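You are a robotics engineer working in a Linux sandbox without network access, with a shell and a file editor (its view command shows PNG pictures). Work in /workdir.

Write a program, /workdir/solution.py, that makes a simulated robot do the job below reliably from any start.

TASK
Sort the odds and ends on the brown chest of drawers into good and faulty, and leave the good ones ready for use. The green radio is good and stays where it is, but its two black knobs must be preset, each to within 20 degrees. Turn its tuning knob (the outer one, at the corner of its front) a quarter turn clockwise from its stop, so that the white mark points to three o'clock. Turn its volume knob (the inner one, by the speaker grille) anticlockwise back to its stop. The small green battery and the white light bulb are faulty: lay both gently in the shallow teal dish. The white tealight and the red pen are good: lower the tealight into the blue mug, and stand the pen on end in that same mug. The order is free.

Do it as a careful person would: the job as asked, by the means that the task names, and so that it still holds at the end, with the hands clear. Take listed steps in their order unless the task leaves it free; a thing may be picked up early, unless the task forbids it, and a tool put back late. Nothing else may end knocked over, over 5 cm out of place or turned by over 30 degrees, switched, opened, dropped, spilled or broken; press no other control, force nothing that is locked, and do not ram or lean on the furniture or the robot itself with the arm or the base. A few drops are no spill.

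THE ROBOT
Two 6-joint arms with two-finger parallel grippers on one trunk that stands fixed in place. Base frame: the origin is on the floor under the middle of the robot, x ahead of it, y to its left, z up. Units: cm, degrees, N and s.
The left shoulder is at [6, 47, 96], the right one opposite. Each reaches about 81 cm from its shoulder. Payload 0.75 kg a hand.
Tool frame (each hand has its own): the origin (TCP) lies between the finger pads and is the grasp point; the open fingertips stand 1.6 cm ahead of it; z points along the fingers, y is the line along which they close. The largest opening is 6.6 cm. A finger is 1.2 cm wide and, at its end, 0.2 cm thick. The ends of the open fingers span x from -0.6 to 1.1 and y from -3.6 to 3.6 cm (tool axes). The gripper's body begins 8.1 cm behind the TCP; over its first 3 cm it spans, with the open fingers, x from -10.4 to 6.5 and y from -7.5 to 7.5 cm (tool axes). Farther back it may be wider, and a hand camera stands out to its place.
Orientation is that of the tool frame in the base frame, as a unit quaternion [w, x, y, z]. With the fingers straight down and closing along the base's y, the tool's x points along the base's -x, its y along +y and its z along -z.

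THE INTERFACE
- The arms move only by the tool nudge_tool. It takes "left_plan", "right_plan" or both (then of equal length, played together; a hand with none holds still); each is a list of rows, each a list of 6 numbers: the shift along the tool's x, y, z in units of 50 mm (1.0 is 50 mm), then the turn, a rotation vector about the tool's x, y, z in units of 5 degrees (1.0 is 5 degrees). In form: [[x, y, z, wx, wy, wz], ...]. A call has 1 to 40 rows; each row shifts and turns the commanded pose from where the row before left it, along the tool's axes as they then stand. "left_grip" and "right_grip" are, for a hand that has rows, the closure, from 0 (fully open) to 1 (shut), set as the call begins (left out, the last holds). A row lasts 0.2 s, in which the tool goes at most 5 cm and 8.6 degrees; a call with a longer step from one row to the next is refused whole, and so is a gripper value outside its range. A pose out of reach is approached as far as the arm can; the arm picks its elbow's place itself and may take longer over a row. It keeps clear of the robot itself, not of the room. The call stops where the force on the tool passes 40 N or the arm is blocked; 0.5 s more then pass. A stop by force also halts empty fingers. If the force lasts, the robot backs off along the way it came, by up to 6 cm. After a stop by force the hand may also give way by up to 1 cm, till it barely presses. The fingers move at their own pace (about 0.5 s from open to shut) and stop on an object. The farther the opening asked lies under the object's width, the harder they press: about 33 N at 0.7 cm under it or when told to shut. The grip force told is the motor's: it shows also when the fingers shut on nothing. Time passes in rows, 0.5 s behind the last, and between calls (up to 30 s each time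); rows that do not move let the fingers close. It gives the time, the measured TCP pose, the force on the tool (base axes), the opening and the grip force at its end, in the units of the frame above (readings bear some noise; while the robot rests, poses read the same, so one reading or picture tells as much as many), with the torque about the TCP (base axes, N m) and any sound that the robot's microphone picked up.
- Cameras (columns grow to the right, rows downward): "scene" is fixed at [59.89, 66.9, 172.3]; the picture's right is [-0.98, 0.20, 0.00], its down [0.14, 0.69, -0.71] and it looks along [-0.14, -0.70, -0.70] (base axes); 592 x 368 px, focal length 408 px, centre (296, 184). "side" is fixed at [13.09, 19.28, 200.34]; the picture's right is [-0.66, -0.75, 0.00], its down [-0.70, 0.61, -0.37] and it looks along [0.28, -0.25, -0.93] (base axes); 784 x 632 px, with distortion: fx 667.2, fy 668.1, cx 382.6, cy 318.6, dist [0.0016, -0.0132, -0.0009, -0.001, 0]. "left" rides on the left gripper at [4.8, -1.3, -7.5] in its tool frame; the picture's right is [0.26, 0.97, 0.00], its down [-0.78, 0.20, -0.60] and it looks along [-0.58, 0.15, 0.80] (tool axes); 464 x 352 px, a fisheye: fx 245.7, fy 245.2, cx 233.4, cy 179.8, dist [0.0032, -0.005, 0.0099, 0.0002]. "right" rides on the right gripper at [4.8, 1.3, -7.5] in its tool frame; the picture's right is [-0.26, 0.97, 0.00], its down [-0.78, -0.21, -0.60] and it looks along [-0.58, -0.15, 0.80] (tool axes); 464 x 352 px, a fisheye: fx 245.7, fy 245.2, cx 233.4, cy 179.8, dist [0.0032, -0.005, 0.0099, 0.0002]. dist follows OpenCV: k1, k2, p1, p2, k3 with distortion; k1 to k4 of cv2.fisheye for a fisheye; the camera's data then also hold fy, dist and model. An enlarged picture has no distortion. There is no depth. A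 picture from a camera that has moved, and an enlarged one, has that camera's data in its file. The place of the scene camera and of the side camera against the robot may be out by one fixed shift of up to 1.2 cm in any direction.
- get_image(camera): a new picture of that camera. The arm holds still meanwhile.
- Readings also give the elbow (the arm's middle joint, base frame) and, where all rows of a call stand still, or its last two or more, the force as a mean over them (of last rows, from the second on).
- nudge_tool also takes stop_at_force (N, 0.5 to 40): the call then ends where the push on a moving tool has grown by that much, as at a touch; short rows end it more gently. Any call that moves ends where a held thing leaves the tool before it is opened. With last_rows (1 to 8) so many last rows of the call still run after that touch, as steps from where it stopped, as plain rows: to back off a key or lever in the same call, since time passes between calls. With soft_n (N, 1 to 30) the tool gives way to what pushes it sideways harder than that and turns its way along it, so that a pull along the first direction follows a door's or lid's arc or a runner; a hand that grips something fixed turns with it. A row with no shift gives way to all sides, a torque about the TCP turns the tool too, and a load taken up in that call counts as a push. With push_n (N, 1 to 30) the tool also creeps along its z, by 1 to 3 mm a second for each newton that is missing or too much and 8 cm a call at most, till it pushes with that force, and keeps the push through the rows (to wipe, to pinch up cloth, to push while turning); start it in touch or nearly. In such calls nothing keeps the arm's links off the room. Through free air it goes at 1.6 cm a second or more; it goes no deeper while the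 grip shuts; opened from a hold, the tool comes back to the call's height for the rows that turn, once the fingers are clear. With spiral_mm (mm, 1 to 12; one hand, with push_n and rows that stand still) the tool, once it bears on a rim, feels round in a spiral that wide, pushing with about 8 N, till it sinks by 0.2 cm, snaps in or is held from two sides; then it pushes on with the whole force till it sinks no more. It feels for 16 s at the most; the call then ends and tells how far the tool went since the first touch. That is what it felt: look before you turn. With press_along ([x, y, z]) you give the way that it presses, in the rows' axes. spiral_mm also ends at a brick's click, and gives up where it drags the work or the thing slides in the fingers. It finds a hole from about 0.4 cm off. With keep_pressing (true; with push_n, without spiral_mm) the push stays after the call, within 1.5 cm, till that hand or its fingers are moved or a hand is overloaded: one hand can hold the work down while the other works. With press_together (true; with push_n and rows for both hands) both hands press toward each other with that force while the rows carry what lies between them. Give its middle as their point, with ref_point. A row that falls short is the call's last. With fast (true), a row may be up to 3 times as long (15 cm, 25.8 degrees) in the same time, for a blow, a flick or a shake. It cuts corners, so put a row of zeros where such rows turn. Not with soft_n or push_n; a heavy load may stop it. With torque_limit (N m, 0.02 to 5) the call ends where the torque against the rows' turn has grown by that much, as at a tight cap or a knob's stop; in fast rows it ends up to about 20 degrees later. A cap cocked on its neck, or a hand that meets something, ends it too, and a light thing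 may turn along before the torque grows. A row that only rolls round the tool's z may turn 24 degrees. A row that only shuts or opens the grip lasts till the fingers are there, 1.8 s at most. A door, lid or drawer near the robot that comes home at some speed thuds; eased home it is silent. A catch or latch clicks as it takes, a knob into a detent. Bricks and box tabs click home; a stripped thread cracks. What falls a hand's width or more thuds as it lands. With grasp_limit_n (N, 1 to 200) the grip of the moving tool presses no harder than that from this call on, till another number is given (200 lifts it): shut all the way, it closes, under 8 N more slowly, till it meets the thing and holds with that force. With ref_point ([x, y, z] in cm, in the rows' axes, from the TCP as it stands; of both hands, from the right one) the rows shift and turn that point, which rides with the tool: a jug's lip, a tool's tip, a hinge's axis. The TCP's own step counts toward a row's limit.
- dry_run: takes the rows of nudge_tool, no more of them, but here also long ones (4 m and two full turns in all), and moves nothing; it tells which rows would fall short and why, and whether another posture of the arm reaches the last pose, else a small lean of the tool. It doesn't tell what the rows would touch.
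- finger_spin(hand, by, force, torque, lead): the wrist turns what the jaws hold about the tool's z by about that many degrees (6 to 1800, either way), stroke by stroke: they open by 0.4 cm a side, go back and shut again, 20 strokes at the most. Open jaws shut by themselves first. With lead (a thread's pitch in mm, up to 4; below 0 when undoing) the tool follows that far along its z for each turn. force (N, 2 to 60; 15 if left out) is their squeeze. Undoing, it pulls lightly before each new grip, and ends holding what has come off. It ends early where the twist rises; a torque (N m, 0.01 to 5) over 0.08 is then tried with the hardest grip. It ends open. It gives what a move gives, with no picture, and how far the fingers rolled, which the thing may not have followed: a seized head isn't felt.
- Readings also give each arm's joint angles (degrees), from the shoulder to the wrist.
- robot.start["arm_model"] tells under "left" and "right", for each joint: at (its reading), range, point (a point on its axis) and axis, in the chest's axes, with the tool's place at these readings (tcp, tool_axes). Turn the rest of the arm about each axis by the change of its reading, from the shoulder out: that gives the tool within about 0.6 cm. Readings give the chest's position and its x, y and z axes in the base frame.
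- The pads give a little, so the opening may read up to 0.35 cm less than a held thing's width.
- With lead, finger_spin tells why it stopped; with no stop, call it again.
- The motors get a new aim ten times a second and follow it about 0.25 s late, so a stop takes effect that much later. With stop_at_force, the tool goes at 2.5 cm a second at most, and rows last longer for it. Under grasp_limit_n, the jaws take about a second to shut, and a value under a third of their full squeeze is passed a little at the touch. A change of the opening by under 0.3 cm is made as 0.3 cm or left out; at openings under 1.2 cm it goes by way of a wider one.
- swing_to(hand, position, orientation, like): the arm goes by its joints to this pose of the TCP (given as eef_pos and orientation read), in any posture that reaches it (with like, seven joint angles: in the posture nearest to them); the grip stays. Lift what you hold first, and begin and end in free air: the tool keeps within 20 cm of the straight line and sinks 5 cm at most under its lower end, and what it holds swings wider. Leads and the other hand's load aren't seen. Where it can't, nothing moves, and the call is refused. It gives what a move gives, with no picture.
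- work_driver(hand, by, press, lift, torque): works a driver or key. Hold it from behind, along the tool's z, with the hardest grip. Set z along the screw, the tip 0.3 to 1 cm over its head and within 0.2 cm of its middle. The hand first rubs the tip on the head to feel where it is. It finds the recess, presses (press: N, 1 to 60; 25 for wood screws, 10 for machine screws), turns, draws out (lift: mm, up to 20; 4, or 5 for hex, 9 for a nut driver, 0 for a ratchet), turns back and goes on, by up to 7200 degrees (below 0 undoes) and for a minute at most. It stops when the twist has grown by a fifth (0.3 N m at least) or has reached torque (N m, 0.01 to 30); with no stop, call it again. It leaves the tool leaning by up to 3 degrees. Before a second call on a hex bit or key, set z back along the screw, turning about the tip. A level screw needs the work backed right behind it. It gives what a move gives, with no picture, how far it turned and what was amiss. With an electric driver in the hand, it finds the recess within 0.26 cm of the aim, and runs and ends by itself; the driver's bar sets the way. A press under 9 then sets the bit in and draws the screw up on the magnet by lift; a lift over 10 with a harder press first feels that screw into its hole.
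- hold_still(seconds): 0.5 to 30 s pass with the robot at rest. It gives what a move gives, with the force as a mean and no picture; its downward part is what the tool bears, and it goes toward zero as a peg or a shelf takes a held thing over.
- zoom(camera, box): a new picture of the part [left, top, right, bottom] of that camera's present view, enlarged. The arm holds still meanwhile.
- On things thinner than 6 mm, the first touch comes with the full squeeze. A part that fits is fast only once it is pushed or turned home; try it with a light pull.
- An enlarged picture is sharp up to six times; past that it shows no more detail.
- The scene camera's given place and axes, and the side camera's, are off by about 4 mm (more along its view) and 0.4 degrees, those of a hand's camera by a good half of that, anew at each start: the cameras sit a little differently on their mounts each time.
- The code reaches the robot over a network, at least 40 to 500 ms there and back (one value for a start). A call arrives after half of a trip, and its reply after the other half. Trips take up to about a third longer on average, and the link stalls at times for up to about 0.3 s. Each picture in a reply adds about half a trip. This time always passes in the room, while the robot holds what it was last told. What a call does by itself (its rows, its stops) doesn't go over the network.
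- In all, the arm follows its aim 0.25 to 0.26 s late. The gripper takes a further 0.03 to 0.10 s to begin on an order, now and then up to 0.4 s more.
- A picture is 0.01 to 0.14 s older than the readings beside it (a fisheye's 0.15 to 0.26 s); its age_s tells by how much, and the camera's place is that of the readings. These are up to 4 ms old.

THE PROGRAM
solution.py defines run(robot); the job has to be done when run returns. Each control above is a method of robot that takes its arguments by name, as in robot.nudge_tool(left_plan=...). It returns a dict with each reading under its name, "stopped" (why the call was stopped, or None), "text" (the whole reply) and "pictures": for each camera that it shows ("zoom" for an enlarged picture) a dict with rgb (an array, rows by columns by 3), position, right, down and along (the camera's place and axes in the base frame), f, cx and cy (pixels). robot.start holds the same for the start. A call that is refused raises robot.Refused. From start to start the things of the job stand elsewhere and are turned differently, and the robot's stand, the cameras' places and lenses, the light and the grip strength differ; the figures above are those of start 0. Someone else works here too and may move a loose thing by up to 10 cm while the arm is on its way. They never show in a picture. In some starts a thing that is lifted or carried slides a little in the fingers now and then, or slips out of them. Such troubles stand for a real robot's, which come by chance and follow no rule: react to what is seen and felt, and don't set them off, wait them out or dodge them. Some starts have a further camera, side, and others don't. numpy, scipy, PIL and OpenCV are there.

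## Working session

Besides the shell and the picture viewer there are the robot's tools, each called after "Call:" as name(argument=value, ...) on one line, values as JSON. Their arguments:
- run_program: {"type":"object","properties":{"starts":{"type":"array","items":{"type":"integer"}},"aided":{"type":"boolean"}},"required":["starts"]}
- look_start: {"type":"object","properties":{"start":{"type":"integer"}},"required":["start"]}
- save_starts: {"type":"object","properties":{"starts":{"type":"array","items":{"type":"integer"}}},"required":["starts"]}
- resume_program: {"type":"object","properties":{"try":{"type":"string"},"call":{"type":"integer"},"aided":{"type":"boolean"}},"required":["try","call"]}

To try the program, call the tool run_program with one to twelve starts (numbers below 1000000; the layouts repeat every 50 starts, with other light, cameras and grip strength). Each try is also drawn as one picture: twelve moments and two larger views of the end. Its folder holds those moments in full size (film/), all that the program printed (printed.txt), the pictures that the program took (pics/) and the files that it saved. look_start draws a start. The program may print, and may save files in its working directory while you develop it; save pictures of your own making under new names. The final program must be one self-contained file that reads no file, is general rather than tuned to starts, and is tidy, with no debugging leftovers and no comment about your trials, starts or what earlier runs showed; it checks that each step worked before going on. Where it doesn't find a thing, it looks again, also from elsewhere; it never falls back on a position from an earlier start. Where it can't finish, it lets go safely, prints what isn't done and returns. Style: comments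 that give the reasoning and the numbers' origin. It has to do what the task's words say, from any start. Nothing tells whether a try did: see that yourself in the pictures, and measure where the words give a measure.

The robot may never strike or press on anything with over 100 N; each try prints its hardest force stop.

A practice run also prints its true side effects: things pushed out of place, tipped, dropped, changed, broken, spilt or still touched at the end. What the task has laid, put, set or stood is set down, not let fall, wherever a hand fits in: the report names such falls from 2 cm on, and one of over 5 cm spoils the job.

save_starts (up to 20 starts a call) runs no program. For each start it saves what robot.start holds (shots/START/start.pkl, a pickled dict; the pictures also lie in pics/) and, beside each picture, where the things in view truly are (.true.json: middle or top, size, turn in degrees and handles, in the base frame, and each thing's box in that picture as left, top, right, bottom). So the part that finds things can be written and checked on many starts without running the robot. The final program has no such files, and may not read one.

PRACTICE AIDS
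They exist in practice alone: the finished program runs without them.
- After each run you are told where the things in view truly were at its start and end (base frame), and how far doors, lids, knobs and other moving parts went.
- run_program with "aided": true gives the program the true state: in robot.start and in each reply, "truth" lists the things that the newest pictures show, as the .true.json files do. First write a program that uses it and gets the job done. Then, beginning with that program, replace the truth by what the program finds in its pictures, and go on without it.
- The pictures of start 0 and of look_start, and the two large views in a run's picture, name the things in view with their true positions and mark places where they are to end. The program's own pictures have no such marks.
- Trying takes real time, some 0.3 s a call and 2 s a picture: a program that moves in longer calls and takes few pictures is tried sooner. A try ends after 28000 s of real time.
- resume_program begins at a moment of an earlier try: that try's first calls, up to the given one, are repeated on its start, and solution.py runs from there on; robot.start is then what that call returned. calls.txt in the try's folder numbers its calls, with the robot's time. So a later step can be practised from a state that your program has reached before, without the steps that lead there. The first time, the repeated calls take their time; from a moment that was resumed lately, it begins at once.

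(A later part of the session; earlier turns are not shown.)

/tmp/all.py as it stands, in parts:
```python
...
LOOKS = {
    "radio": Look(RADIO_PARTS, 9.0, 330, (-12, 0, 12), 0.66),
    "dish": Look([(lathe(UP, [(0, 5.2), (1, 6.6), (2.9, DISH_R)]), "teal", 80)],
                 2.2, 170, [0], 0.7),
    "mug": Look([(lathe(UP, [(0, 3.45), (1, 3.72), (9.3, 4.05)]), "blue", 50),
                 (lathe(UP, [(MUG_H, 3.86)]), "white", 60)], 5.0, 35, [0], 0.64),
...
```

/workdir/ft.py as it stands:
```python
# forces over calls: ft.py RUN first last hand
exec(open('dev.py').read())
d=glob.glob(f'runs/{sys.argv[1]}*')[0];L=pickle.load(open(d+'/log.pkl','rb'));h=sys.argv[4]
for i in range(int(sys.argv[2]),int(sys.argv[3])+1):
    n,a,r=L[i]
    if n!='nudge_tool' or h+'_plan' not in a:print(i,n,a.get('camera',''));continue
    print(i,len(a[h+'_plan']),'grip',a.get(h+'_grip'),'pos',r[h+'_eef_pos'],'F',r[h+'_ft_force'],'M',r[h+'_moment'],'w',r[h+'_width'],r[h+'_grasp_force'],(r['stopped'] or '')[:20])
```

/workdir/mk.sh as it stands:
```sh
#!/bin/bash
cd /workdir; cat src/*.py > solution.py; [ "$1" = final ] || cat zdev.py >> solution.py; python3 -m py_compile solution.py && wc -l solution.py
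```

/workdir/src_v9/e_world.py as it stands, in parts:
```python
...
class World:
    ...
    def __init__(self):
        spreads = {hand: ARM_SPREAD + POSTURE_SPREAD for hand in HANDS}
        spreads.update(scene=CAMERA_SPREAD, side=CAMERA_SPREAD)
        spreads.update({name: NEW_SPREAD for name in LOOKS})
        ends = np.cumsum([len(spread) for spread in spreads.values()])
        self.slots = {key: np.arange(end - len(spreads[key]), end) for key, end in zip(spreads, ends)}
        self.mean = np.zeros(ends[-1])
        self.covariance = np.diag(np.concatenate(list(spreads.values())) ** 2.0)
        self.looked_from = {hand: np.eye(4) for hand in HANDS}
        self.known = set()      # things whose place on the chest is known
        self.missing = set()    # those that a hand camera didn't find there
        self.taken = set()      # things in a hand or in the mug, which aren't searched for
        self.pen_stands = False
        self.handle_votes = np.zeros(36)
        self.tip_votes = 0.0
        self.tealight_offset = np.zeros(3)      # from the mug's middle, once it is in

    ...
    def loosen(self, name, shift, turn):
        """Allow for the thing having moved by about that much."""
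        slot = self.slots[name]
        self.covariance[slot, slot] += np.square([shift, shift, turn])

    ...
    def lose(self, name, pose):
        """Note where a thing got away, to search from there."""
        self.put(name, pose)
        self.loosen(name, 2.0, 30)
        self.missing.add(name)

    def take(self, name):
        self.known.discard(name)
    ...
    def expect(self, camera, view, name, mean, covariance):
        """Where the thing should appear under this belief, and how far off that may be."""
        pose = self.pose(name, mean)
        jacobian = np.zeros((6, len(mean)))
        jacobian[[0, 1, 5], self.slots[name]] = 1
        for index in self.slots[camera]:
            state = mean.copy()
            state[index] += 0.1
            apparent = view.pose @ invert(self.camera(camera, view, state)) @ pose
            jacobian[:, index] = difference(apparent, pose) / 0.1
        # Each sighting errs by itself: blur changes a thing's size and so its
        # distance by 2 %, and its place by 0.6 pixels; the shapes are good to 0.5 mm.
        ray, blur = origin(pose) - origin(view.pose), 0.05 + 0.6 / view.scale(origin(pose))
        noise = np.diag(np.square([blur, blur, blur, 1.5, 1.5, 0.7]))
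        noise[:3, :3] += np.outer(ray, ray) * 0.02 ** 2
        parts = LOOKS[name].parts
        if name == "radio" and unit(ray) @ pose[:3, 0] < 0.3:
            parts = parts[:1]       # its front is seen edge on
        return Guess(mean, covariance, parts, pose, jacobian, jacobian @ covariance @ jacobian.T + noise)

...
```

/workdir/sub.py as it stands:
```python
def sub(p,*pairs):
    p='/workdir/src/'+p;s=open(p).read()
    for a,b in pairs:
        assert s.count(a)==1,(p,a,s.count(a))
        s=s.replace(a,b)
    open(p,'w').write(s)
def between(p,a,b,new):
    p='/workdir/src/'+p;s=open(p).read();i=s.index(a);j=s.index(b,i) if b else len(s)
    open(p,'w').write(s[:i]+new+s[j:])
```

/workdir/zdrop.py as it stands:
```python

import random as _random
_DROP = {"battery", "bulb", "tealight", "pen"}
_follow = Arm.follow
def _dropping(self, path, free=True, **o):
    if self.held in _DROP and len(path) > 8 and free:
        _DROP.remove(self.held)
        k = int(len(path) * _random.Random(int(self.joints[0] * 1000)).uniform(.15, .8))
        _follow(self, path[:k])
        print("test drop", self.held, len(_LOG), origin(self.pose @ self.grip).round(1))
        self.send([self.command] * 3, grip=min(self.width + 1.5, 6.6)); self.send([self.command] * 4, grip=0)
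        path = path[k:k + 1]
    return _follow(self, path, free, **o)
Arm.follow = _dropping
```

```bash
cd /workdir && python3 ft.py 017_start311 74 92 right; cat runs/017_start311/debug.txt | head -60; sed -n 70,95p runs/017_start311/calls.txt | cut -c1-200
```

```text
74 2 grip None pos [35.9, -19.54, 89.94] F [-2.8, -2.9, -7.5] M [0.39, -0.19, 0.0] w 6.57 0.1 
75 2 grip None pos [35.83, -19.42, 90.09] F [-0.9, 0.4, -7.5] M [0.12, -0.19, 0.02] w 6.57 0.0 
76 3 grip None pos [35.75, -19.6, 89.65] F [11.4, 14.0, -0.5] M [-0.19, 0.29, -0.07] w 6.57 0.0 
77 3 grip 1.0 pos [35.78, -19.67, 89.63] F [13.0, 13.9, 0.2] M [-0.11, 0.33, -0.08] w 5.7 15.7 
78 3 grip 1.0 pos [35.78, -19.68, 89.63] F [11.6, 12.9, -0.5] M [-0.17, 0.28, -0.06] w 5.7 15.4 
79 7 grip None pos [35.87, -19.77, 91.96] F [-0.6, -1.1, -9.6] M [0.26, -0.31, 0.08] w 5.7 15.5 
80 get_image right
81 5 grip None pos [37.12, -21.18, 91.68] F [1.6, 2.4, 2.6] M [0.1, -0.16, 0.08] w 5.7 15.6 
82 2 grip 0.0 pos [37.07, -21.3, 91.65] F [-3.8, -3.0, 2.0] M [0.18, -0.3, 0.13] w 6.6 0.0 
83 3 grip 1.0 pos [37.06, -21.33, 91.62] F [-2.8, -2.8, 2.4] M [0.11, -0.22, 0.02] w 5.36 15.7 
84 2 grip None pos [37.68, -21.62, 91.84] F [-4.0, -2.3, 2.2] M [-0.23, 0.18, -0.08] w 5.13 17.6 
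85 get_image right
86 get_image scene
87 get_image side
88 23 grip None pos [54.18, -37.46, 93.94] F [2.9, 2.4, 0.4] M [-0.11, 0.03, -0.02] w 1.08 0.1 stopped in row 23 (r
89 3 grip 1.0 pos [54.17, -37.44, 93.94] F [-4.7, -0.8, -0.5] M [-0.04, -0.07, 0.02] w 0.0 0.1 
90 3 grip 0.8181818181818181 pos [54.18, -37.42, 93.95] F [-4.6, 0.0, -1.7] M [-0.04, -0.09, -0.01] w 1.2 0.1 
91 6 grip None pos [54.16, -36.99, 97.44] F [-1.6, -1.8, -8.4] M [0.1, -0.33, 0.08] w 1.2 0.2 
92 19 grip 0.0 pos [53.44, -35.9, 103.31] F [11.6, 5.4, 0.8] M [-0.13, 0.28, -0.18] w 6.6 0.0 
#18 transfer ['battery']
#18 pick ['battery']
#31 set_down ['right', 'dish']
test drop battery 33 [ 49.  -15.5  89. ]
Trouble: the battery slipped out of the hand.
#36 recover []
#38 transfer ['battery']
#40 pick ['battery']
#53 set_down ['right', 'dish']
#65 release ['right', 'dish']
#69 transfer ['bulb']
#69 pick ['bulb']
#80 set_down ['right', 'dish']
test drop bulb 82 [ 36.4 -20.7  88. ]
Trouble: the bulb slipped out of the hand.
#89 recover []
#92 transfer ['bulb']
#94 transfer ['tealight']
#94 pick ['tealight']
#104 set_down ['left', 'mug']
test drop tealight 106 [39.9 -4.9 89.1]
Trouble: the tealight slipped out of the hand.
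#109 recover []
#112 transfer ['tealight']
#112 seen_in_mug ['tealight']
#117 pick ['tealight']
#128 set_down ['left', 'mug']
#142 release ['left', 'mug']
#144 seen_in_mug ['tealight']
#146 preset_knobs []
#148 stroke ['tuning', 52.0]
#164 stroke ['tuning', 36.75646721586578]
#177 stroke ['volume', -52.0]
#190 stroke ['volume', -39.535628511071735]
#203 transfer ['pen']
#203 pick ['pen']
#220 set_down ['left', 'mug']
test drop pen 222 [43.3  9.8 89.9]
Trouble: the pen slipped out of the hand.
#225 recover []
#227 transfer ['pen']
#227 seen_in_mug ['pen']
# area 0.0
# area 0.0
# area 0.0
# area 0.0
#236 pick ['pen']
#249 set_down ['left', 'mug']
#268 release ['left', 'mug']
#270 seen_in_mug ['pen']
# area 2.91
#272 transfer ['battery']
#275 transfer ['bulb']
#275 pick ['bulb']
#285 set_down ['right', 'dish']
#298 release ['right', 'dish']
All done.
70 145.5 s get_image
71 148.4 s nudge_tool
72 148.6 s get_image
73 151.6 s nudge_tool
74 152.7 s nudge_tool
75 153.8 s nudge_tool
76 155.1 s nudge_tool
77 156.8 s nudge_tool
78 158.1 s nudge_tool
79 160.3 s nudge_tool
80 160.5 s get_image
81 162.9 s nudge_tool
82 164.2 s nudge_tool
83 166.1 s nudge_tool
84 167.7 s nudge_tool
85 167.9 s get_image
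86 168.5 s get_image
87 168.8 s get_image
88 175.1 s nudge_tool
89 176.4 s nudge_tool
90 177.9 s nudge_tool
91 179.8 s nudge_tool
92 184.8 s nudge_tool
93 185.0 s get_image
94 192.9 s nudge_tool
95 200.9 s nudge_tool
```

```bash
cd /workdir && cat gr.py | head -50; python3 gr.py 017_start311 2>&1 | head -40; cat src/d_view.py src/c_kin.py
```

```text
# measured grips per look
exec(open('rp.py').read().split("if __name__")[0])
def hook(R,G,job,cam,v):
    if R.i>int(os.environ.get('HI',999)):raise Done('')
    if cam in HANDS and job.arms[cam].held:
        a=job.arms[cam];p=apply(a.grip,AXES[a.held][0]);ax=a.grip[:3,:3]@AXES[a.held][1]
        if a.held in('pen','battery'):p=p+ax*((PAD_TIP-p)@ax)
        print(R.dir[18:],R.i,a.held,p.round(2),ax.round(2),a.width,flush=True)
replay(sys.argv[1],hook)
start311 31 battery [-0.29 -0.01  0.96] [-0.77 -0.    0.64] 1.32
test drop battery 0 [ 49.  -15.5  89. ]
Trouble: the battery slipped out of the hand.
start311 53 battery [ 0.11 -0.    1.22] [-0.94  0.    0.34] 1.32
start311 55 battery [ 0.11 -0.    1.22] [-0.94  0.    0.34] 1.32
start311 60 battery [ 0.11 -0.    1.22] [-0.94  0.    0.34] 1.32
start311 80 bulb [ 0.68 -0.02  0.58] [ 1.   -0.06 -0.02] 5.7
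test drop bulb 0 [ 36.4 -20.7  88. ]
start311 85 bulb [ 0.68 -0.02  0.58] [ 1.   -0.06 -0.02] 5.13
Trouble: the bulb slipped out of the hand.
start311 104 tealight [ 0.12 -0.01  1.11] [-0.47 -0.01 -0.88] 3.68
test drop tealight 0 [39.9 -4.9 89.1]
Trouble: the tealight slipped out of the hand.
start311 128 tealight [ 0.48 -0.    1.31] [-0.36 -0.   -0.93] 3.67
start311 130 tealight [ 0.4  -0.01  1.2 ] [-0.3  -0.01 -0.95] 3.67
start311 133 tealight [ 0.42 -0.02  1.17] [-0.3  -0.02 -0.95] 3.67
start311 135 tealight [ 0.45 -0.01  1.12] [-0.3  -0.02 -0.95] 3.67
start311 220 pen [0.05 0.02 1.32] [-0.82 -0.01  0.58] 1.09
test drop pen 0 [43.3  9.8 89.9]
Trouble: the pen slipped out of the hand.
start311 249 pen [0.12 0.01 1.36] [-0.87 -0.01  0.49] 0.85
start311 251 pen [0.1  0.01 1.32] [-0.88 -0.01  0.47] 0.85
start311 257 pen [0.08 0.01 1.29] [-0.88 -0.    0.48] 0.85
start311 262 pen [0.07 0.   1.28] [-0.88 -0.    0.48] 0.85
start311 285 bulb [-0.36  0.04  0.24] [-0.82  0.09 -0.57] 5.69
start311 287 bulb [-0.37  0.04  0.25] [-0.82  0.09 -0.57] 5.69
start311 291 bulb [-0.38  0.05  0.25] [-0.82  0.09 -0.56] 5.69
All done.
# -------------------------------------------------------------------- pictures

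# Each tone is high on its thing and low on what lies round it. The factors
# make a typical edge a step of 30 to 80.
TONES = {
    "white": lambda r, g, b: 0.5 * np.minimum(np.minimum(r, g), b),
    "green": lambda r, g, b: np.maximum(g - np.maximum(r, b), -6),    # brown and teal alike
    "black": lambda r, g, b: np.maximum(r, b) - g,      # against the radio's green
    "teal": lambda r, g, b: 0.5 * ((g + b) / 2 - r),
    "blue": lambda r, g, b: 0.6 * (b - (r + g) / 2),
    "red": lambda r, g, b: 0.7 * (r - g),
    "cork": lambda r, g, b: 0.4 * (r + g) - 0.3 * b,
    "dark": lambda r, g, b: -45 * np.log(r + 8),
    "redness": lambda r, g, b: (r + 8) / (np.maximum(g, b) + 8),
}

# Points of an outline (base frame), their pixels and outward normals there.
Rim = namedtuple("Rim", "points pixels normals tone")


def sample(image, pixels, border=cv2.BORDER_REPLICATE):
    grid = np.float32(np.clip(np.atleast_2d(pixels), -9, 9999))
    grid = grid.reshape(-1, grid.shape[-2], 2)
    values = cv2.remap(image, grid[..., 0], grid[..., 1], cv2.INTER_LINEAR, borderMode=border)
    return values.reshape(np.shape(pixels)[:-1])


class View:
    """A picture, with pose as the best guess of where its camera truly stood."""

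    def __init__(self, picture):
        self.channels = cv2.split(cv2.GaussianBlur(np.float32(picture["rgb"]), (0, 0), 0.6))
        self.given = self.pose = camera_pose(picture)
        self.focal = np.array([picture["f"], picture.get("fy", picture["f"])])
        self.centre = np.array([picture["cx"], picture["cy"]])
        self.fisheye = picture.get("model") == "fisheye"
        self.distortion = picture.get("dist")
        self.tones = {}
        self.free = np.ones(self.channels[0].shape, np.float32)
        if self.fisheye:    # the corners lie outside the lens's circle
            rows, columns = np.indices(self.free.shape)
            radius = np.hypot(columns - self.centre[0], rows - self.centre[1])
            self.free[radius > 1.06 * self.focal[0]] = 0

    def tone(self, name):
        if name not in self.tones:
            self.tones[name] = TONES[name](*self.channels)
        return self.tones[name]

    def project(self, points):
        local = (points - origin(self.pose)) @ self.pose[:3, :3]
        across, depth = local[..., :2], local[..., 2:]
        if self.fisheye:
            angle = np.arctan2(length(across)[..., None], depth)
            flat = unit(across) * angle * np.polyval([*self.distortion[::-1], 1], angle ** 2)
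        else:
            flat = across / np.maximum(depth, 1e-3)
            if self.distortion is not None:
                k1, k2, p1, p2, k3 = self.distortion
                square = np.minimum(length(flat)[..., None] ** 2, 1)
                skew = 2 * (np.clip(flat, -1, 1) @ [p2, p1])[..., None]
                flat = flat * (np.polyval([k3, k2, k1, 1], square) + skew) + square * [p2, p1]
        return flat * self.focal + self.centre

    def gradient(self, points):
        """Pixels moved per cm that the points move: shape (..., 2, 3)."""
        pixels = self.project(points)
        return np.stack([self.project(points + 0.01 * axis) - pixels for axis in np.eye(3)], -1) / 0.01

    def scale(self, point):
        """Pixels per cm at that point."""
        return self.focal[0] / length(point - origin(self.pose))

    def shows(self, pixels):
        return sample(self.free, pixels, cv2.BORDER_CONSTANT) > 0.99

    def read(self, tone, points):
        """The tone at these points, NaN where the picture doesn't show them."""
        pixels = self.project(points)
        return np.where(self.shows(pixels), sample(self.tone(tone), pixels), np.nan)

    def rim(self, points, tone, count):
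        """Evenly spaced samples of the outline of a convex cloud of points."""
        rays = points - origin(self.pose)
        ahead = unit(unit(rays).mean(0))
        across = unit(np.cross(ahead, [0.3, 0.5, 0.1]))
        flat = rays @ np.array([across, np.cross(ahead, across)]).T
        flat /= np.maximum(rays @ ahead, 0.1)[:, None]
        hull = cv2.convexHull(np.float32(flat * 1000), returnPoints=False)[:, 0]
        hull = np.append(hull, hull[0])
        run = np.append(0, np.cumsum(length(np.diff(flat[hull], axis=0))))
        marks = (np.arange(count) + 0.5) / count * run[-1]
        edge = np.stack([np.interp(marks, run, points[hull, k]) for k in range(3)], 1)
        pixels = self.project(edge)
        normals = unit(np.roll(pixels, -1, 0) - np.roll(pixels, 1, 0))[:, ::-1] * [1, -1]
        if np.sum((pixels - pixels.mean(0)) * normals) < 0:
            normals = -normals
        return Rim(edge, pixels, normals, tone)

    def rims(self, parts, pose):
        return [self.rim(apply(pose, points), *rest) for points, *rest in parts]

    def brown_share(self, rim):
        """How much of what lies just outside an outline has the chest's colour."""
        pixels = rim.pixels + rim.normals * (1.5 + 0.8 * self.scale(rim.points[0]))
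        r, g, b = (sample(channel, pixels) for channel in self.channels)
        brown, shown = (r > 1.05 * g) & (r > 1.02 * b) & (r < 1.8 * g), self.shows(pixels)
        return (brown & shown).sum() / max(shown.sum(), 1)

    def cover(self, points):
        """Ignore the part of the picture behind these points, and 5 pixels more."""
        polygon = [np.int32(np.clip(self.rim(points, None, 120).pixels, -3000, 3000))]
        cv2.fillPoly(self.free, polygon, 0)
        cv2.polylines(self.free, polygon, True, 0, 10)


def camera_pose(picture):
    return frame(picture["position"], np.array([picture[k] for k in ("right", "down", "along")]).T)


def find_patches(view, name):
    """Places (x, y, heading) of patches with about the thing's colour and area.

    The picture is laid out flat at the thing's height over all that the arms
    can reach. Several thresholds are tried, as the light differs.
    """
    look, cell = LOOKS[name], 0.25
    xs, ys = np.arange(18, 84, cell), np.arange(-62, 60, cell)
    grid = np.stack(np.broadcast_arrays(xs[:, None], ys, TABLE + look.level), -1)
    plan = view.read(look.parts[0][1], grid)
    if np.isnan(plan).all():
        return []
    plan = np.nan_to_num(plan - np.nanpercentile(plan, 35))
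    found = []
    for threshold in (14, 22, 33, 48, 66):
        mask = cv2.morphologyEx(np.uint8(plan > threshold), cv2.MORPH_CLOSE, np.ones((3, 3)))
        count, labels, stats, _ = cv2.connectedComponentsWithStats(mask)
        misfit = np.abs(np.log(stats[:, cv2.CC_STAT_AREA] * cell ** 2 / look.area))
        for label in np.flatnonzero(misfit[1:] < (2.2 if name == "mug" else 1.3)) + 1:
            points = grid[labels == label][:, :2]
            long_axis = np.linalg.eigh(np.cov(points.T))[1][:, 1]
            rank = misfit[label] - plan[labels == label].mean() / 40
            found.append((rank, *points.mean(0), bearing(long_axis)))
    places = []
    for _, *place in sorted(found):
        if all(length(np.subtract(place, other)[:2]) > 1.5 for other in places):
            places.append(place)
    return places[:6]


def snap(view, parts, pose, spread, radius):
    """Slide the thing's outline up to radius cm onto the strongest steps in tone.

    Returns their strength and the pose changed in the way most likely under
    the covariance spread.
    """
    reach = radius * view.scale(origin(pose))
    step = max(1.0, reach / 12)
    ticks = np.arange(-int(reach / step), int(reach / step) + 1) * step
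    shifts = np.stack(np.meshgrid(ticks, ticks), -1).reshape(-1, 1, 2)
    scores, rims = 0, view.rims(parts, pose)
    for rim in rims:
        pixels, gap = rim.pixels[::2] + shifts, rim.normals[::2] * (step + 0.7)
        fall = sample(view.tone(rim.tone), pixels - gap) - sample(view.tone(rim.tone), pixels + gap)
        scores = scores + (np.clip(fall, -10, 40) * view.shows(pixels)).mean(1)
    middle = rims[0].points.mean(0)
    moves = pixel_jacobian(view.gradient(middle), middle - origin(pose))
    gain = spread @ moves.T @ np.linalg.inv(moves @ spread @ moves.T + 0.1 * np.eye(2))
    return scores.max(), nudged(pose, gain @ shifts[scores.argmax(), 0])


def pixel_jacobian(gradient, levers):
    """Extend pixels per cm of shift by pixels per degree of turn."""
    return np.concatenate([gradient, np.radians(np.cross(levers, gradient))], -1)


def find_edges(view, rim, reach):
    """Offset (pixels) and height of the best fall in tone along each normal."""
    half = int(2 * reach) + 6
    offsets = np.arange(-half, half + 1) / 2
    lines = rim.pixels[:, None] + offsets[:, None] * rim.normals[:, None]
    slope = np.arange(1, 6) * np.exp(-np.arange(1, 6) ** 2 / 12)
    kernel = np.float32([np.r_[slope[::-1], 0, -slope] / slope.sum()])
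    fall = cv2.filter2D(sample(view.tone(rim.tone), lines), -1, kernel)
    shown = cv2.erode(np.uint8(view.shows(lines)), np.ones((1, 9))) > 0
    peaks = fall * shown * (fall >= cv2.dilate(fall, np.ones((1, 3))))
    best = (peaks * np.exp(-0.5 * (offsets / reach) ** 2))[:, 6:-6].argmax(1) + 6
    rows = np.arange(len(best))
    before, peak, after = (fall[rows, best + k] for k in (-1, 0, 1))
    between = (before - after) / np.minimum(2 * (before - 2 * peak + after), -1e-6)
    return offsets[best] + np.clip(between, -0.5, 0.5) / 2, peaks[rows, best], shown[:, half]


# shown: share of the outline in view; match: share of that which lies on an
# edge; contrast: median step there; surprise: squared Mahalanobis distance.
Fit = namedtuple("Fit", "pose covariance shown match contrast surprise")


def fit_outline(view, parts, expected, spread, start, hidden):
    """Most likely pose of a thing, given its edges and the pose that was expected."""
    scale = min(view.scale(origin(start)), 18)
    tolerance = 0.9 + 0.06 * scale      # a pixel of blur, and the shapes are good to 0.6 mm
    pose, prior, unhidden = start, np.linalg.inv(spread), None
    for reach in 1.5 + scale * np.array([0.7, 0.45, 0.25, 0.15, 0.1]):
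        rims = view.rims(parts, pose)
        points, pixels, normals = (np.concatenate(column) for column in list(zip(*rims))[:3])
        offsets, falls, shown = map(np.concatenate, zip(*[find_edges(view, r, reach) for r in rims]))
        if unhidden is None:
            unhidden = ~hidden(points)
        shown &= unhidden
        trust = np.clip((falls - 4) / 10, 0, 1) * shown
        gradient = np.einsum("nij,ni->nj", view.gradient(points), normals)
        jacobian = pixel_jacobian(gradient, points - origin(pose))
        change, errors = np.zeros(6), offsets
        for width in (reach, reach / 2, reach / 3):
            # Robust weights; 2 tolerances per sample, as neighbours err alike.
            weights = trust / (1 + (errors / max(width, tolerance)) ** 2) ** 2 / (2 * tolerance) ** 2
            information = prior + jacobian.T @ (jacobian * weights[:, None])
            change = np.linalg.solve(information, jacobian.T @ (weights * offsets)
                                     - prior @ difference(pose, expected))
            errors = offsets - jacobian @ change
        pose = nudged(pose, change)
    good = (trust > 0.3) & (np.abs(errors) < tolerance)
    moved = difference(pose, expected)
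    return Fit(pose, np.linalg.inv(information), shown.mean(), good.sum() / max(shown.sum(), 1),
               np.median(falls[good]) if good.any() else 0.0, moved @ prior @ moved)


# ------------------------------------------------------------ the robot's shape
# Lengths and ranges are those of robot.start["arm_model"]. The joints are
# waist, shoulder, elbow, forearm roll, wrist bend and wrist spin.

HANDS = ("left", "right")
SHOULDERS = {"left": np.array([6.0, 47.0, 96.0]), "right": np.array([6.0, -47.0, 96.0])}
UPPER_ARM, CRANK, FOREARM, WRIST_TO_TCP = 30.585, 11.23, 30.0, 20.0
# The ranges keep a few degrees from the stops, and well away from a straight
# elbow (11) or wrist (0), where small moves of the tool need large ones of joints.
JOINT_LOW = np.array([-120, -95, 33, -165, 14, -168])
JOINT_HIGH = np.array([120, 64, 165, 165, 121, 168])
OPEN, FINGERTIP = 6.6, 1.6
PAD_TIP = np.array([0.25, 0, FINGERTIP])    # where the pads' middle line ends


def forward(hand, joints):
    """Pose of the tool at these joint angles."""
    waist = rot_z(joints[0])
    forearm = waist @ rot_y(joints[1] + joints[2])
    axes = forearm @ rot_z(joints[3]) @ rot_y(joints[4]) @ rot_z(joints[5])
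    elbow = SHOULDERS[hand] + UPPER_ARM * (waist @ rot_y(joints[1] + CRANK))[:, 2]
    return frame(elbow + FOREARM * forearm[:, 2] + WRIST_TO_TCP * axes[:, 2], axes)


def wrist_of(pose):
    return origin(pose) - WRIST_TO_TCP * pose[:3, 2]


def reach_to(hand, wrist):
    """The first three joints, elbow up; out of reach the elbow comes out straight."""
    span = wrist - SHOULDERS[hand]
    cosine = (span @ span - UPPER_ARM ** 2 - FOREARM ** 2) / (2 * UPPER_ARM * FOREARM)
    fold = np.arccos(np.clip(cosine, -1, 1))
    pitch = (np.arctan2(length(span[:2]), span[2])
             - np.arctan2(FOREARM * np.sin(fold), UPPER_ARM + FOREARM * np.cos(fold)))
    return bearing(span), np.degrees(pitch) - CRANK, np.degrees(fold) + CRANK


def inverse(hand, pose):
    """Joint angles for a pose of the tool."""
    waist, shoulder, elbow = reach_to(hand, wrist_of(pose))
    rest = (rot_z(waist) @ rot_y(shoulder + elbow)).T @ pose[:3, :3]
    bend = np.degrees(np.arccos(np.clip(rest[2, 2], -1, 1)))
    return np.array([waist, shoulder, elbow, bearing(rest[:, 2]), bend,
                     bearing((-rest[2, 0], rest[2, 1]))])


def within_range(joints):
    return bool(np.all((JOINT_LOW <= joints) & (joints <= JOINT_HIGH)))


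def strain(joints):
    """Cost of a posture: near 0 when easy, 1 and more near a limit, infinite beyond."""
    if not within_range(joints):
        return np.inf
    _, _, elbow, roll, bend, spin = joints
    excess = [(52 - elbow) / 12, (32 - bend) / 12, (bend - 108) / 12,
              (abs(roll) - 60) / 90, (abs(spin) - 60) / 110]
    return np.sum(np.maximum(excess, 0) ** 2)


def aim(turn, lean, roll=0.0):
    """Tool axes: the fingers lean from straight down toward the heading turn.

    They close level and square to that heading, unless rolled about it.
    """
    return rot_z(turn) @ rot_x(roll) @ rot_y(-lean) @ DOWN


def backed(pose, distance):
    """The pose drawn back along the fingers."""
    return shifted(pose, -distance * pose[:3, 2])


def finger(side, width, depths):
    """Edge points of a finger at these depths behind its tip (tool axes).

    Its outline in the hand cameras is that of a pyramid, 1.0 x 0.2 cm at the
    tip and 3.2 x 1.6 cm at a depth of 4 cm.
    """
    points = []
    for depth in depths:
        xs = np.linspace(max(-0.19 - 0.345 * depth, -3.0), min(0.78 + 0.2 * depth, 2.2), 3)
        ys = np.minimum([0.09 * depth, 0.19 + 0.44 * depth], [0.5, 2.8])
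        points.append(block(xs, side * (width / 2 + ys), [FINGERTIP - depth]))
    return np.concatenate(points)


def fingers(width, depths):
    return np.concatenate([finger(side, width, depths) for side in (1, -1)])


HAND_BODY = np.concatenate([
    block((-3, 0, 3), np.linspace(-7.5, 7.5, 9), (-8.1, -11.3)),            # the fingers' rail
    block((-10.8, -8.4, -6), (-2.2, 0, 2.2), (-9, -11.5, -14)),             # housing on its back
    block((3.5, 6.5), (-2.8, 0, 2.8), (-7.3, -9.7))])                       # hand camera


def hull(width, load=()):
    """Points of the hand and what it holds (tool axes), and the room each needs.

    The tips are placed to about 0.2 cm, and a degree's error adds to that
    farther back. The wrist is a row of balls of radius 3.5 cm.
    """
    tips = fingers(width, (0, 0.7, 1.4, 2.1, 2.8, 3.8, 5, 6.5, 8.2))
    points = [tips, HAND_BODY, block([0], [0], (-13, -16.5, -20)), np.reshape(load, (-1, 3))]
    rooms = [0.15 + 0.04 * (FINGERTIP - tips[:, 2]), 0.6, 4.1, 0.1]
    return np.concatenate(points), np.concatenate(
        [np.broadcast_to(room, len(part)) for room, part in zip(rooms, points)])
```

```bash
cd /workdir && cat runs/017_start317/debug.txt | head -90; python3 mv.py 017_start317 017_start319; cat rp.py; cat hv.py; cat zdev.py
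```

```text
#18 transfer ['battery']
#18 pick ['battery']
#31 set_down ['right', 'dish']
test drop battery 33 [ 35.3 -14.5  88.9]
Trouble: the battery slipped out of the hand.
#36 recover []
#39 transfer ['battery']
#41 pick ['battery']
#55 set_down ['right', 'dish']
#67 release ['right', 'dish']
#71 transfer ['bulb']
#71 pick ['bulb']
#80 set_down ['right', 'dish']
test drop bulb 82 [ 35.1 -29.8  89. ]
Trouble: the bulb slipped out of the hand.
#85 recover []
#88 transfer ['bulb']
#90 pick ['bulb']
#99 set_down ['right', 'dish']
#110 release ['right', 'dish']
#114 transfer ['tealight']
#114 pick ['tealight']
#124 set_down ['left', 'mug']
test drop tealight 126 [34.  16.2 89.9]
Trouble: the tealight slipped out of the hand.
#129 recover []
#131 transfer ['tealight']
#131 seen_in_mug ['tealight']
#135 pick ['tealight']
Trouble: the tealight isn't where it was.
#137 recover []
#138 transfer ['tealight']
#138 seen_in_mug ['tealight']
#142 pick ['tealight']
Trouble: the tealight isn't where it was.
#144 recover []
#145 transfer ['tealight']
#145 seen_in_mug ['tealight']
#149 pick ['tealight']
Trouble: the tealight isn't where it was.
#151 recover []
#152 transfer ['tealight']
#152 seen_in_mug ['tealight']
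#156 pick ['tealight']
Trouble: the tealight isn't where it was.
#158 recover []
#159 transfer ['tealight']
#159 seen_in_mug ['tealight']
#163 pick ['tealight']
Trouble: the tealight isn't where it was.
#165 recover []
#166 preset_knobs []
#168 stroke ['tuning', 52.0]
#185 stroke ['tuning', 38.25424586486395]
#198 stroke ['volume', -52.0]
#211 stroke ['volume', -38.971496084662164]
#225 transfer ['pen']
#225 pick ['pen']
Trouble: the pen isn't where it was.
#232 recover []
#234 transfer ['pen']
#234 seen_in_mug ['pen']
# area 0.0
# area 0.0
# area 0.0
# area 0.0
#242 pick ['pen']
Trouble: the pen isn't where it was.
#246 recover []
#248 transfer ['pen']
#248 seen_in_mug ['pen']
# area 0.0
# area 0.0
# area 0.0
# area 0.0
#256 pick ['pen']
Trouble: the pen isn't where it was.
#261 recover []
#263 transfer ['pen']
#263 seen_in_mug ['pen']
# area 0.0
# area 0.0
# area 0.0
# area 0.0
#271 pick ['pen']
Trouble: the pen isn't where it was.
#276 recover []
#278 transfer ['pen']
#278 seen_in_mug ['pen']
# area 0.0
runs/017_start317
  24-25 aa battery [ 30.9 -12.1  86.7]+[-0.4  0.   0. ] tilt 30 hand [ 31. -13.  88.]
  32-33 aa battery [ 35.5 -14.7  89.8]+[ 0.   0.1 -3.1] tilt 30 hand [ 36. -15.  91.]
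  81-82 light bulb [ 37.5 -30.   91.7]+[ 0.4 -0.8 -2.8] tilt 18 hand [ 36. -30.  92.]
  125-126 tealight [34.2 15.9 91. ]+[-0.8 -0.8 -3.5] tilt 23 hand [34. 15. 92.]
runs/017_start319
  26-27 aa battery [30.8 -9.4 86.7]+[-0.4  0.   0. ] tilt 30 hand [30. -9. 88.]
  34-35 aa battery [ 28.4 -20.7  89.1]+[ 0.   0.1 -2.4] tilt 32 hand [ 28. -20.  90.]
  83-84 light bulb [ 38.3 -36.9  91.4]+[-0.2  1.4 -2.6] tilt 35 hand [ 37. -37.  92.]
  90-91 light bulb [ 39.7 -34.7  89. ]+[ 1.8  0.8 -0.2] tilt 35 hand [ 38. -37.  93.]
  134-135 tealight [33.9 14.  89.9]+[-0.4  0.2 -2.4] tilt 23 hand [34. 14. 91.]
  134-135 pen [34.1 13.6 86.5]+[-0.1 -0.6 -0.1] tilt 54 hand [34. 14. 91.]
# offline replay: python3 rp.py RUN [first last]  -> overlays v/o_*.png, errors per look
exec(open('dev.py').read())
class Done(BaseException):pass
class Fake:
    class Refused(Exception):pass
    def __init__(s,run):
        s.dir=glob.glob(f'/workdir/runs/{run}*')[0];s.L=pickle.load(open(s.dir+'/log.pkl','rb'));s.i=0
        s.files=[f for f in sorted(glob.glob(s.dir+'/pics/*.png')) if '/000_' not in f]
        s.start=s.L[0][2];k=0
        for c,p in s.start['pictures'].items():p['file']=f'{s.dir}/pics/000_{c}.png';p['rgb']=cv2.imread(p['file'])[...,::-1].copy()
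        for n,a,r in s.L[1:]:
            if isinstance(r,dict):
                for c,p in r['pictures'].items():
                    if k<len(s.files): p['file']=s.files[k];assert c in p['file'],(c,p['file'])
                    k+=1
    def __getattr__(s,name):
        def call(**k):
            # tolerate extra or missing moves: pictures keep the two in step
            j=s.i+1
            if name=='get_image':
                while j<len(s.L) and s.L[j][0]!='get_image':j+=1
                if j>=len(s.L) or s.L[j][1]!=k:raise Done(f'diverged at {j}')
            elif j>=len(s.L):raise Done('end')
            elif s.L[j][0]!=name:
                return next(r for n,a,r in s.L[s.i::-1] if n in(name,'start'))
            s.i=j;r=s.L[j][2]
            if isinstance(r,str):raise s.Refused(r)
            r=dict(r,pictures={c:dict(p,rgb=cv2.imread(p['file'])[...,::-1].copy()) for c,p in r['pictures'].items()})
            return r
        return call
    def truth(s):return s.L[s.i][2].get('truth',[])
def replay(run,hook,own=True):
    R=Fake(run);G={}
    src=open(R.dir+'/solution.py').read().split('# ======== development')[0] if own else SRC
    exec(compile(src,R.dir+'/solution.py' if own else '/tmp/all.py','exec'),G)
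    full=open(R.dir+'/solution.py').read()
    if '_DROP' in full:G['_LOG']=[];exec(full[full.index('import random as _random'):],G)
    look=G['Job'].look
    def l(job,cam,pic=None):
        v=look(job,cam,pic);hook(R,G,job,cam,v);return v
    G['Job'].look=l
    try:G['run'](R)
    except Done as e:print(e)
def tile(R,job,cam,v):
    im=overlay(v,job.world,v.seen,1)
    if cam in HANDS and job.arms[cam].held:
        a=job.arms[cam]
        for r in v.rims(LOOKS[a.held].parts,a.pose@a.grip):
            for u in r.pixels:
                if abs(u).max()<5000:cv2.circle(im,tuple(np.int32(u+.5)),1,(0,255,0),-1)
    im=cv2.resize(im,(464,352));cv2.putText(im,'#%d'%R.i,(30,345),0,.6,(0,255,255),2);return im
if __name__=='__main__':
    a=[x for x in sys.argv[1:] if x!='new'];lo,hi=(int(a[1]),int(a[2])) if len(a)>2 else(0,9999);ims=[]
    def hook(R,G,job,cam,v):
        if R.i>hi:raise Done('')
        if R.i<lo:return
        T=truths(R.truth());w=job.world;o=[]
        for n in sorted(v.seen):
            if n in T:o.append('%s %.1f %.1f'%(n[:4],*(w.place(n)[:2]-T[n][:2])))
            else:o.append(n[:4]+'?')
        print(R.i,cam[:2],' | '.join(o),'MISS' if w.missing else '',*w.missing);ims.append(tile(R,job,cam,v))
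    replay(a[0],hook,'new' not in sys.argv)
    for k in range(0,len(ims),16):cv2.imwrite('v/o%d.png'%(k//16),mont(ims[k:k+16],4,464))
# tiles of given looks: hv.py RUN:i,j RUN:k
exec(open('rp.py').read().split("if __name__")[0])
ims=[]
for a in sys.argv[1:]:
    run,idx=a.split(':');idx=list(map(int,idx.split(',')))
    def hook(R,G,job,cam,v):
        if R.i in idx:ims.append(tile(R,job,cam,v))
        if R.i>=max(idx):raise Done('')
    replay(run,hook)
cv2.imwrite('v/o0.png',mont(ims,3,464))


# ======== development wrapper ========
import pickle as _pickle, sys as _sys, time as _time, traceback as _tb
_LOG = []
def _strip(r):
    r = dict(r)
    r["pictures"] = {c: {k: v for k, v in p.items() if k != "rgb"} for c, p in r.get("pictures", {}).items()}
    return r
class _Proxy:
    def __init__(s, robot):
        s._r = robot; s.start = robot.start; s.Refused = robot.Refused
        _LOG.append(("start", {}, _strip(robot.start)))
    def __getattr__(s, name):
        def call(**k):
            try:
                r = getattr(s._r, name)(**k)
            except s.Refused as e:
                _LOG.append((name, k, str(e))); raise
            _LOG.append((name, k, _strip(r)))
            return r
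        return call
_run = run
def _trace(cls, names):
    for n in names:
        def mk(f, n=n):
            def g(self, *a, **k):
                print("#%d %s %s" % (len(_LOG), n, [getattr(x, "hand", x) for x in a if not isinstance(x, (np.ndarray, tuple)) and not callable(x)]), flush=True)
                return f(self, *a, **k)
            return g
        setattr(cls, n, mk(getattr(cls, n)))
_trace(Job, ["transfer", "pick", "set_down", "release", "preset_knobs", "stroke", "recover", "seen_in_mug"])
def run(robot):
    out = _sys.stdout; _sys.stdout = open("debug.txt", "w"); t = _time.process_time()
    try:
        _run(_Proxy(robot))
    except Exception:
        _tb.print_exc(file=_sys.stdout)
    finally:
        _pickle.dump(_LOG, open("log.pkl", "wb")); _sys.stdout.close(); _sys.stdout = out
    print("".join(l for l in open("debug.txt") if not l.startswith("#"))[-700:], len(_LOG), "calls, cpu %.0f" % (_time.process_time() - t))

_pim = pen_in_mug
def pen_in_mug(view, world):
    cells = np.arange(-MUG_BORE, MUG_BORE, 0.1); points = block(cells, cells, [MUG_H])
    points = world.place("mug") + points[length(points[:, :2]) < MUG_BORE]
    print("# area", np.sum(view.read("redness", points) > 1.55) * 0.01)
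    return _pim(view, world)
```

```bash
cd /workdir && python3 hv.py 017_start317:134,136,227,229,231,245 > /dev/null; echo ok
```

```text
ok
```

View /workdir/v/o0.png

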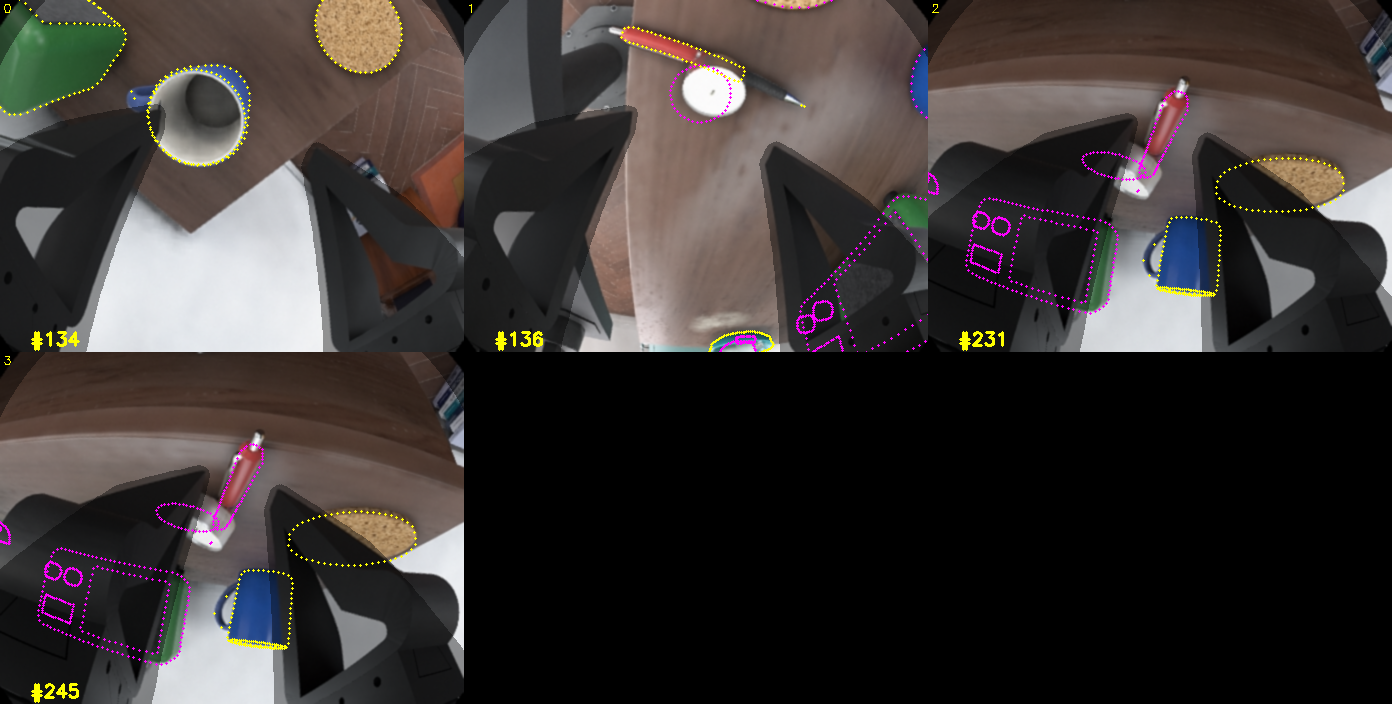

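```bash
cd /workdir && cp -r src src_v10 && python3 - <<'E'
from sub import *
sub('e_world.py',
("""        self.pen_stands = False
""","""        self.fallen = set()     # things that slipped, and so may lean on another
        self.pen_stands = False
"""),
("""        self.loosen(name, 2.0, 30)
        self.missing.add(name)
""","""        self.loosen(name, 2.0, 30)
        self.missing.add(name)
        self.fallen.add(name)
"""),
("""        parts = LOOKS[name].parts
        if name == "radio" and""","""        if name in self.fallen:     # a tealight on the pen stands 1 cm high and 25 degrees aslant
            noise += np.diag(np.square([0, 0, 0.5, 12, 12, 0]))
        parts = LOOKS[name].parts
        if name == "radio" and"""))
E
cat dev.py | head -30; sed -i 's/if .\_DROP. in full/if "_DROP" in full/' rp.py; python3 rp.py 017_start317 new 126 140; python3 rp.py 017_start319 new 134 150
```

```text
import pickle,glob,json,time,sys,os
from mont import mont
SRC=''.join(open(f).read() for f in sorted(glob.glob('/workdir/src/*.py')))
open('/tmp/all.py','w').write(SRC)
exec(compile(SRC,'/tmp/all.py','exec'))
np.set_printoptions(suppress=True,linewidth=200,precision=2)
from scipy.spatial.transform import Rotation as Rot
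def rpose(r,h):
    q=r[h+'_orientation']; return frame(r[h+'_eef_pos'],Rot.from_quat([q[1],q[2],q[3],q[0]]).as_matrix())
def truths(lst):
    o={}
    for t in lst:
        n=t['name']
        if n=='mug' and 'top' in t: o['mug']=np.array([*t['top'][:2],t['yaw']]);continue
        if 'centre' not in t: continue
        c=np.array(t['centre']);y=t.get('yaw',0)
        if n=='tealight' or n=='coaster':o[n]=np.r_[c[:2],0]
        if n=='teal dish':o['dish']=np.r_[c[:2],0]
        if n=='aa battery':o['battery']=np.r_[c[:2],y]
        if n=='pen':o['pen']=np.r_[(c-2.15*heading(y))[:2],y]
        if n=='light bulb':o['bulb']=np.r_[(c+2.32*heading(y))[:2],y]
        if n=='mug':o.setdefault('mug',np.r_[(c-1.85*heading(y))[:2],y])
        if 'tuning' in n:o['radio']=np.array([t['pivot'][0],t['pivot'][1]+9.9,0])
    return o
def shot_truth(s):
    return truths([t for f in glob.glob(f'/workdir/shots/{s}/pics/*.true.json') for t in json.load(open(f))['things']])
def overlay(view,w,seen,k=1.5):
    im=np.uint8(np.clip(cv2.merge(view.channels[::-1])*(0.6+.4*view.free[...,None]),0,255));im=cv2.resize(im,None,fx=k,fy=k,interpolation=cv2.INTER_CUBIC)
    for n in w.known:
        P=[r.pixels for r in view.rims(LOOKS[n].parts,w.pose(n))]
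test drop battery 0 [ 35.3 -14.5  88.9]
Trouble: the battery slipped out of the hand.
Trouble: the fingers didn't open.
Trouble: the battery met something on its way down.
diverged at 89
test drop battery 0 [ 28.4 -20.   88.2]
Trouble: the battery slipped out of the hand.
test drop bulb 0 [ 35.9 -37.7  88.6]
Trouble: the bulb slipped out of the hand.
test drop tealight 0 [33.8 14.3 89.1]
Trouble: the tealight slipped out of the hand.
142 le coas -0.2 0.2 | mug -0.2 0.1 | radi -0.2 0.2 MISS tealight
144 le coas -0.1 0.2 | mug -0.2 0.1 MISS tealight
146 sc bulb -0.3 0.2 | coas -0.1 0.2 | dish -0.2 0.2 | mug -0.2 0.2 | radi -0.1 0.2 | teal -0.1 0.2 
148 le coas -0.1 0.2 | mug -0.2 0.2 | pen 0.0 0.6 | teal 0.1 0.3 
```

```bash
cd /workdir && ./mk.sh && cat zdrop.py >> solution.py
```

```text
1804 solution.py
```

Call:
run_program(starts=[317,319], aided=true)

```text
start 317: the program ran to its end; ended at 674 s after 270 calls; force stops 0; side effects: none; picture: runs/018_start317/film.png
truly, at the start (base frame, cm): radio tuning knob middle [53.1, -12.9, 91.6], turned to 0.0 degrees (shut 0.0, open 270.0); radio volume knob middle [53.1, -8.2, 91.6], turned to 90.0 degrees (shut 0.0, open 270.0); aa battery middle [30.9, -12.1, 86.7], turned -94.0 degrees; teal dish middle [51.0, -36.5, 87.6], turned -65.0 degrees; light bulb middle [32.8, -32.0, 88.9], turned 169.0 degrees; tealight middle [42.4, -1.7, 86.8], turned 152.0 degrees; mug middle [54.3, 20.0, 90.7], turned -57.0 degrees; pen middle [33.2, 16.1, 86.5], turned -12.0 degrees; mug top [53.3, 21.5, 86.7], turned -57.0 degrees; coaster middle [36.0, 26.0, 86.3], turned 0.0 degrees; radio middle [58.2, -3.0, 95.6], turned -90.0 degrees; radio cord middle [66.9, -18.0, 90.1]; top chest drawer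 middle [42.9, -7.0, 73.2], slid to 0.0 (shut 0.0, open 33.3); radio plug middle [67.0, -18.0, 88.1], turned 0.0 degrees
truly, at the end (base frame, cm): radio tuning knob middle [53.0, -12.9, 91.6], turned to 90.1 degrees (shut 0.0, open 270.0); radio volume knob middle [53.0, -8.2, 91.6], turned to 0.0 degrees (shut 0.0, open 270.0); aa battery middle [51.2, -39.6, 87.3], turned 180.0 degrees; teal dish middle [51.0, -36.5, 87.6], turned -65.0 degrees; light bulb middle [51.7, -36.3, 89.5], turned 145.0 degrees; tealight middle [52.9, 22.1, 87.5], turned -145.0 degrees; mug middle [54.3, 20.0, 90.7], turned -57.0 degrees; pen middle [55.2, 19.5, 93.8], turned 148.0 degrees; mug top [53.3, 21.5, 86.7], turned -57.0 degrees; coaster middle [36.0, 26.0, 86.3], turned 0.0 degrees; teaspoon middle [40.0, -63.0, 80.7], turned 10.0 degrees
truly, parts that move: radio tuning knob turns from 0 (shut) to 270 (open) degrees: 0 at the start, 0 to 91.3 on the way, 90.1 at the end; radio volume knob turns from 0 (shut) to 270 (open) degrees: 90 at the start, 0 to 90.6 on the way, 0 at the end; top chest drawer slides from 0 (shut) to 333 (open) mm: 0 at the start, 0 to 0 on the way, 0 at the end; second chest drawer slides from 0 (shut) to 333 (open) mm: 0 at the start, 0 to 0 on the way, 0 at the end; dial turns from 0 (shut) to 355 (open) degrees: 0 at the start, 0 to 0 on the way, 0 at the end
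test drop battery 36 [ 32.5 -23.   88.2]
Trouble: the battery slipped out of the hand.
test drop bulb 83 [ 37.3 -26.2  88.3]
test drop tealight 109 [32.8 20.1 89.6]
Trouble: the tealight slipped out of the hand.
test drop pen 220 [36.4 19.7 90.9]
Trouble: the pen slipped out of the hand.
All done.
 271 calls, cpu 37

start 319: the program ran to its end; ended at 697 s after 309 calls; force stops 0; side effects: none; picture: runs/018_start319/film.png
truly, at the start (base frame, cm): radio tuning knob middle [53.1, -12.9, 91.6], turned to 0.0 degrees (shut 0.0, open 270.0); radio volume knob middle [53.1, -8.2, 91.6], turned to 90.0 degrees (shut 0.0, open 270.0); aa battery middle [30.8, -9.4, 86.7], turned 95.0 degrees; teal dish middle [58.1, -32.0, 87.6], turned 160.0 degrees; light bulb middle [39.1, -38.1, 88.9], turned -157.0 degrees; tealight middle [34.5, 3.1, 86.8], turned -72.0 degrees; mug middle [49.2, 26.8, 90.7], turned 96.0 degrees; pen middle [34.1, 13.6, 86.5], turned -5.0 degrees; mug top [49.4, 25.0, 86.7], turned 96.0 degrees; coaster middle [36.0, 26.0, 86.3], turned 0.0 degrees; radio middle [58.2, -3.0, 95.6], turned -90.0 degrees; radio cord middle [66.9, -18.0, 90.1]; top chest drawer middle [42.9, -7.0, 73.2], slid to 0.0 (shut 0.0, open 33.3); radio plug middle [67.0, -18.0, 88.1], turned 0.0 degrees
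truly, at the end (base frame, cm): radio tuning knob middle [53.0, -12.9, 91.6], turned to 90.2 degrees (shut 0.0, open 270.0); radio volume knob middle [53.0, -8.2, 91.6], turned to 0.0 degrees (shut 0.0, open 270.0); aa battery middle [56.2, -29.4, 87.3], turned 30.0 degrees; teal dish middle [58.1, -32.0, 87.6], turned 160.0 degrees; light bulb middle [58.8, -32.9, 89.3], turned -149.0 degrees; tealight middle [48.8, 26.3, 87.5], turned -43.0 degrees; mug middle [49.2, 26.8, 90.7], turned 96.0 degrees; pen middle [51.7, 23.2, 93.7], turned 147.0 degrees; mug top [49.4, 25.0, 86.7], turned 96.0 degrees; coaster middle [36.0, 26.0, 86.3], turned 0.0 degrees; teaspoon middle [40.0, -63.0, 80.7], turned 10.0 degrees
truly, parts that move: radio tuning knob turns from 0 (shut) to 270 (open) degrees: 0 at the start, 0 to 90.7 on the way, 90.2 at the end; radio volume knob turns from 0 (shut) to 270 (open) degrees: 90 at the start, -0 to 90.7 on the way, 0 at the end; top chest drawer slides from 0 (shut) to 333 (open) mm: 0 at the start, 0 to 0 on the way, 0 at the end; second chest drawer slides from 0 (shut) to 333 (open) mm: 0 at the start, 0 to 0 on the way, 0 at the end; dial turns from 0 (shut) to 355 (open) degrees: 0 at the start, 0 to 0 on the way, 0 at the end
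test drop battery 36 [ 41.1 -23.3  91.4]
Trouble: the battery slipped out of the hand.
test drop bulb 82 [ 35.1 -39.9  88.9]
Trouble: the bulb slipped out of the hand.
test drop tealight 132 [38.2  8.5 88.3]
Trouble: the tealight slipped out of the hand.
test drop pen 258 [33.3 16.8 88.6]
Trouble: the pen slipped out of the hand.
All done.
 310 calls, cpu 40
```

```bash
cd /workdir && ./mk.sh
```

```text
1804 solution.py
```

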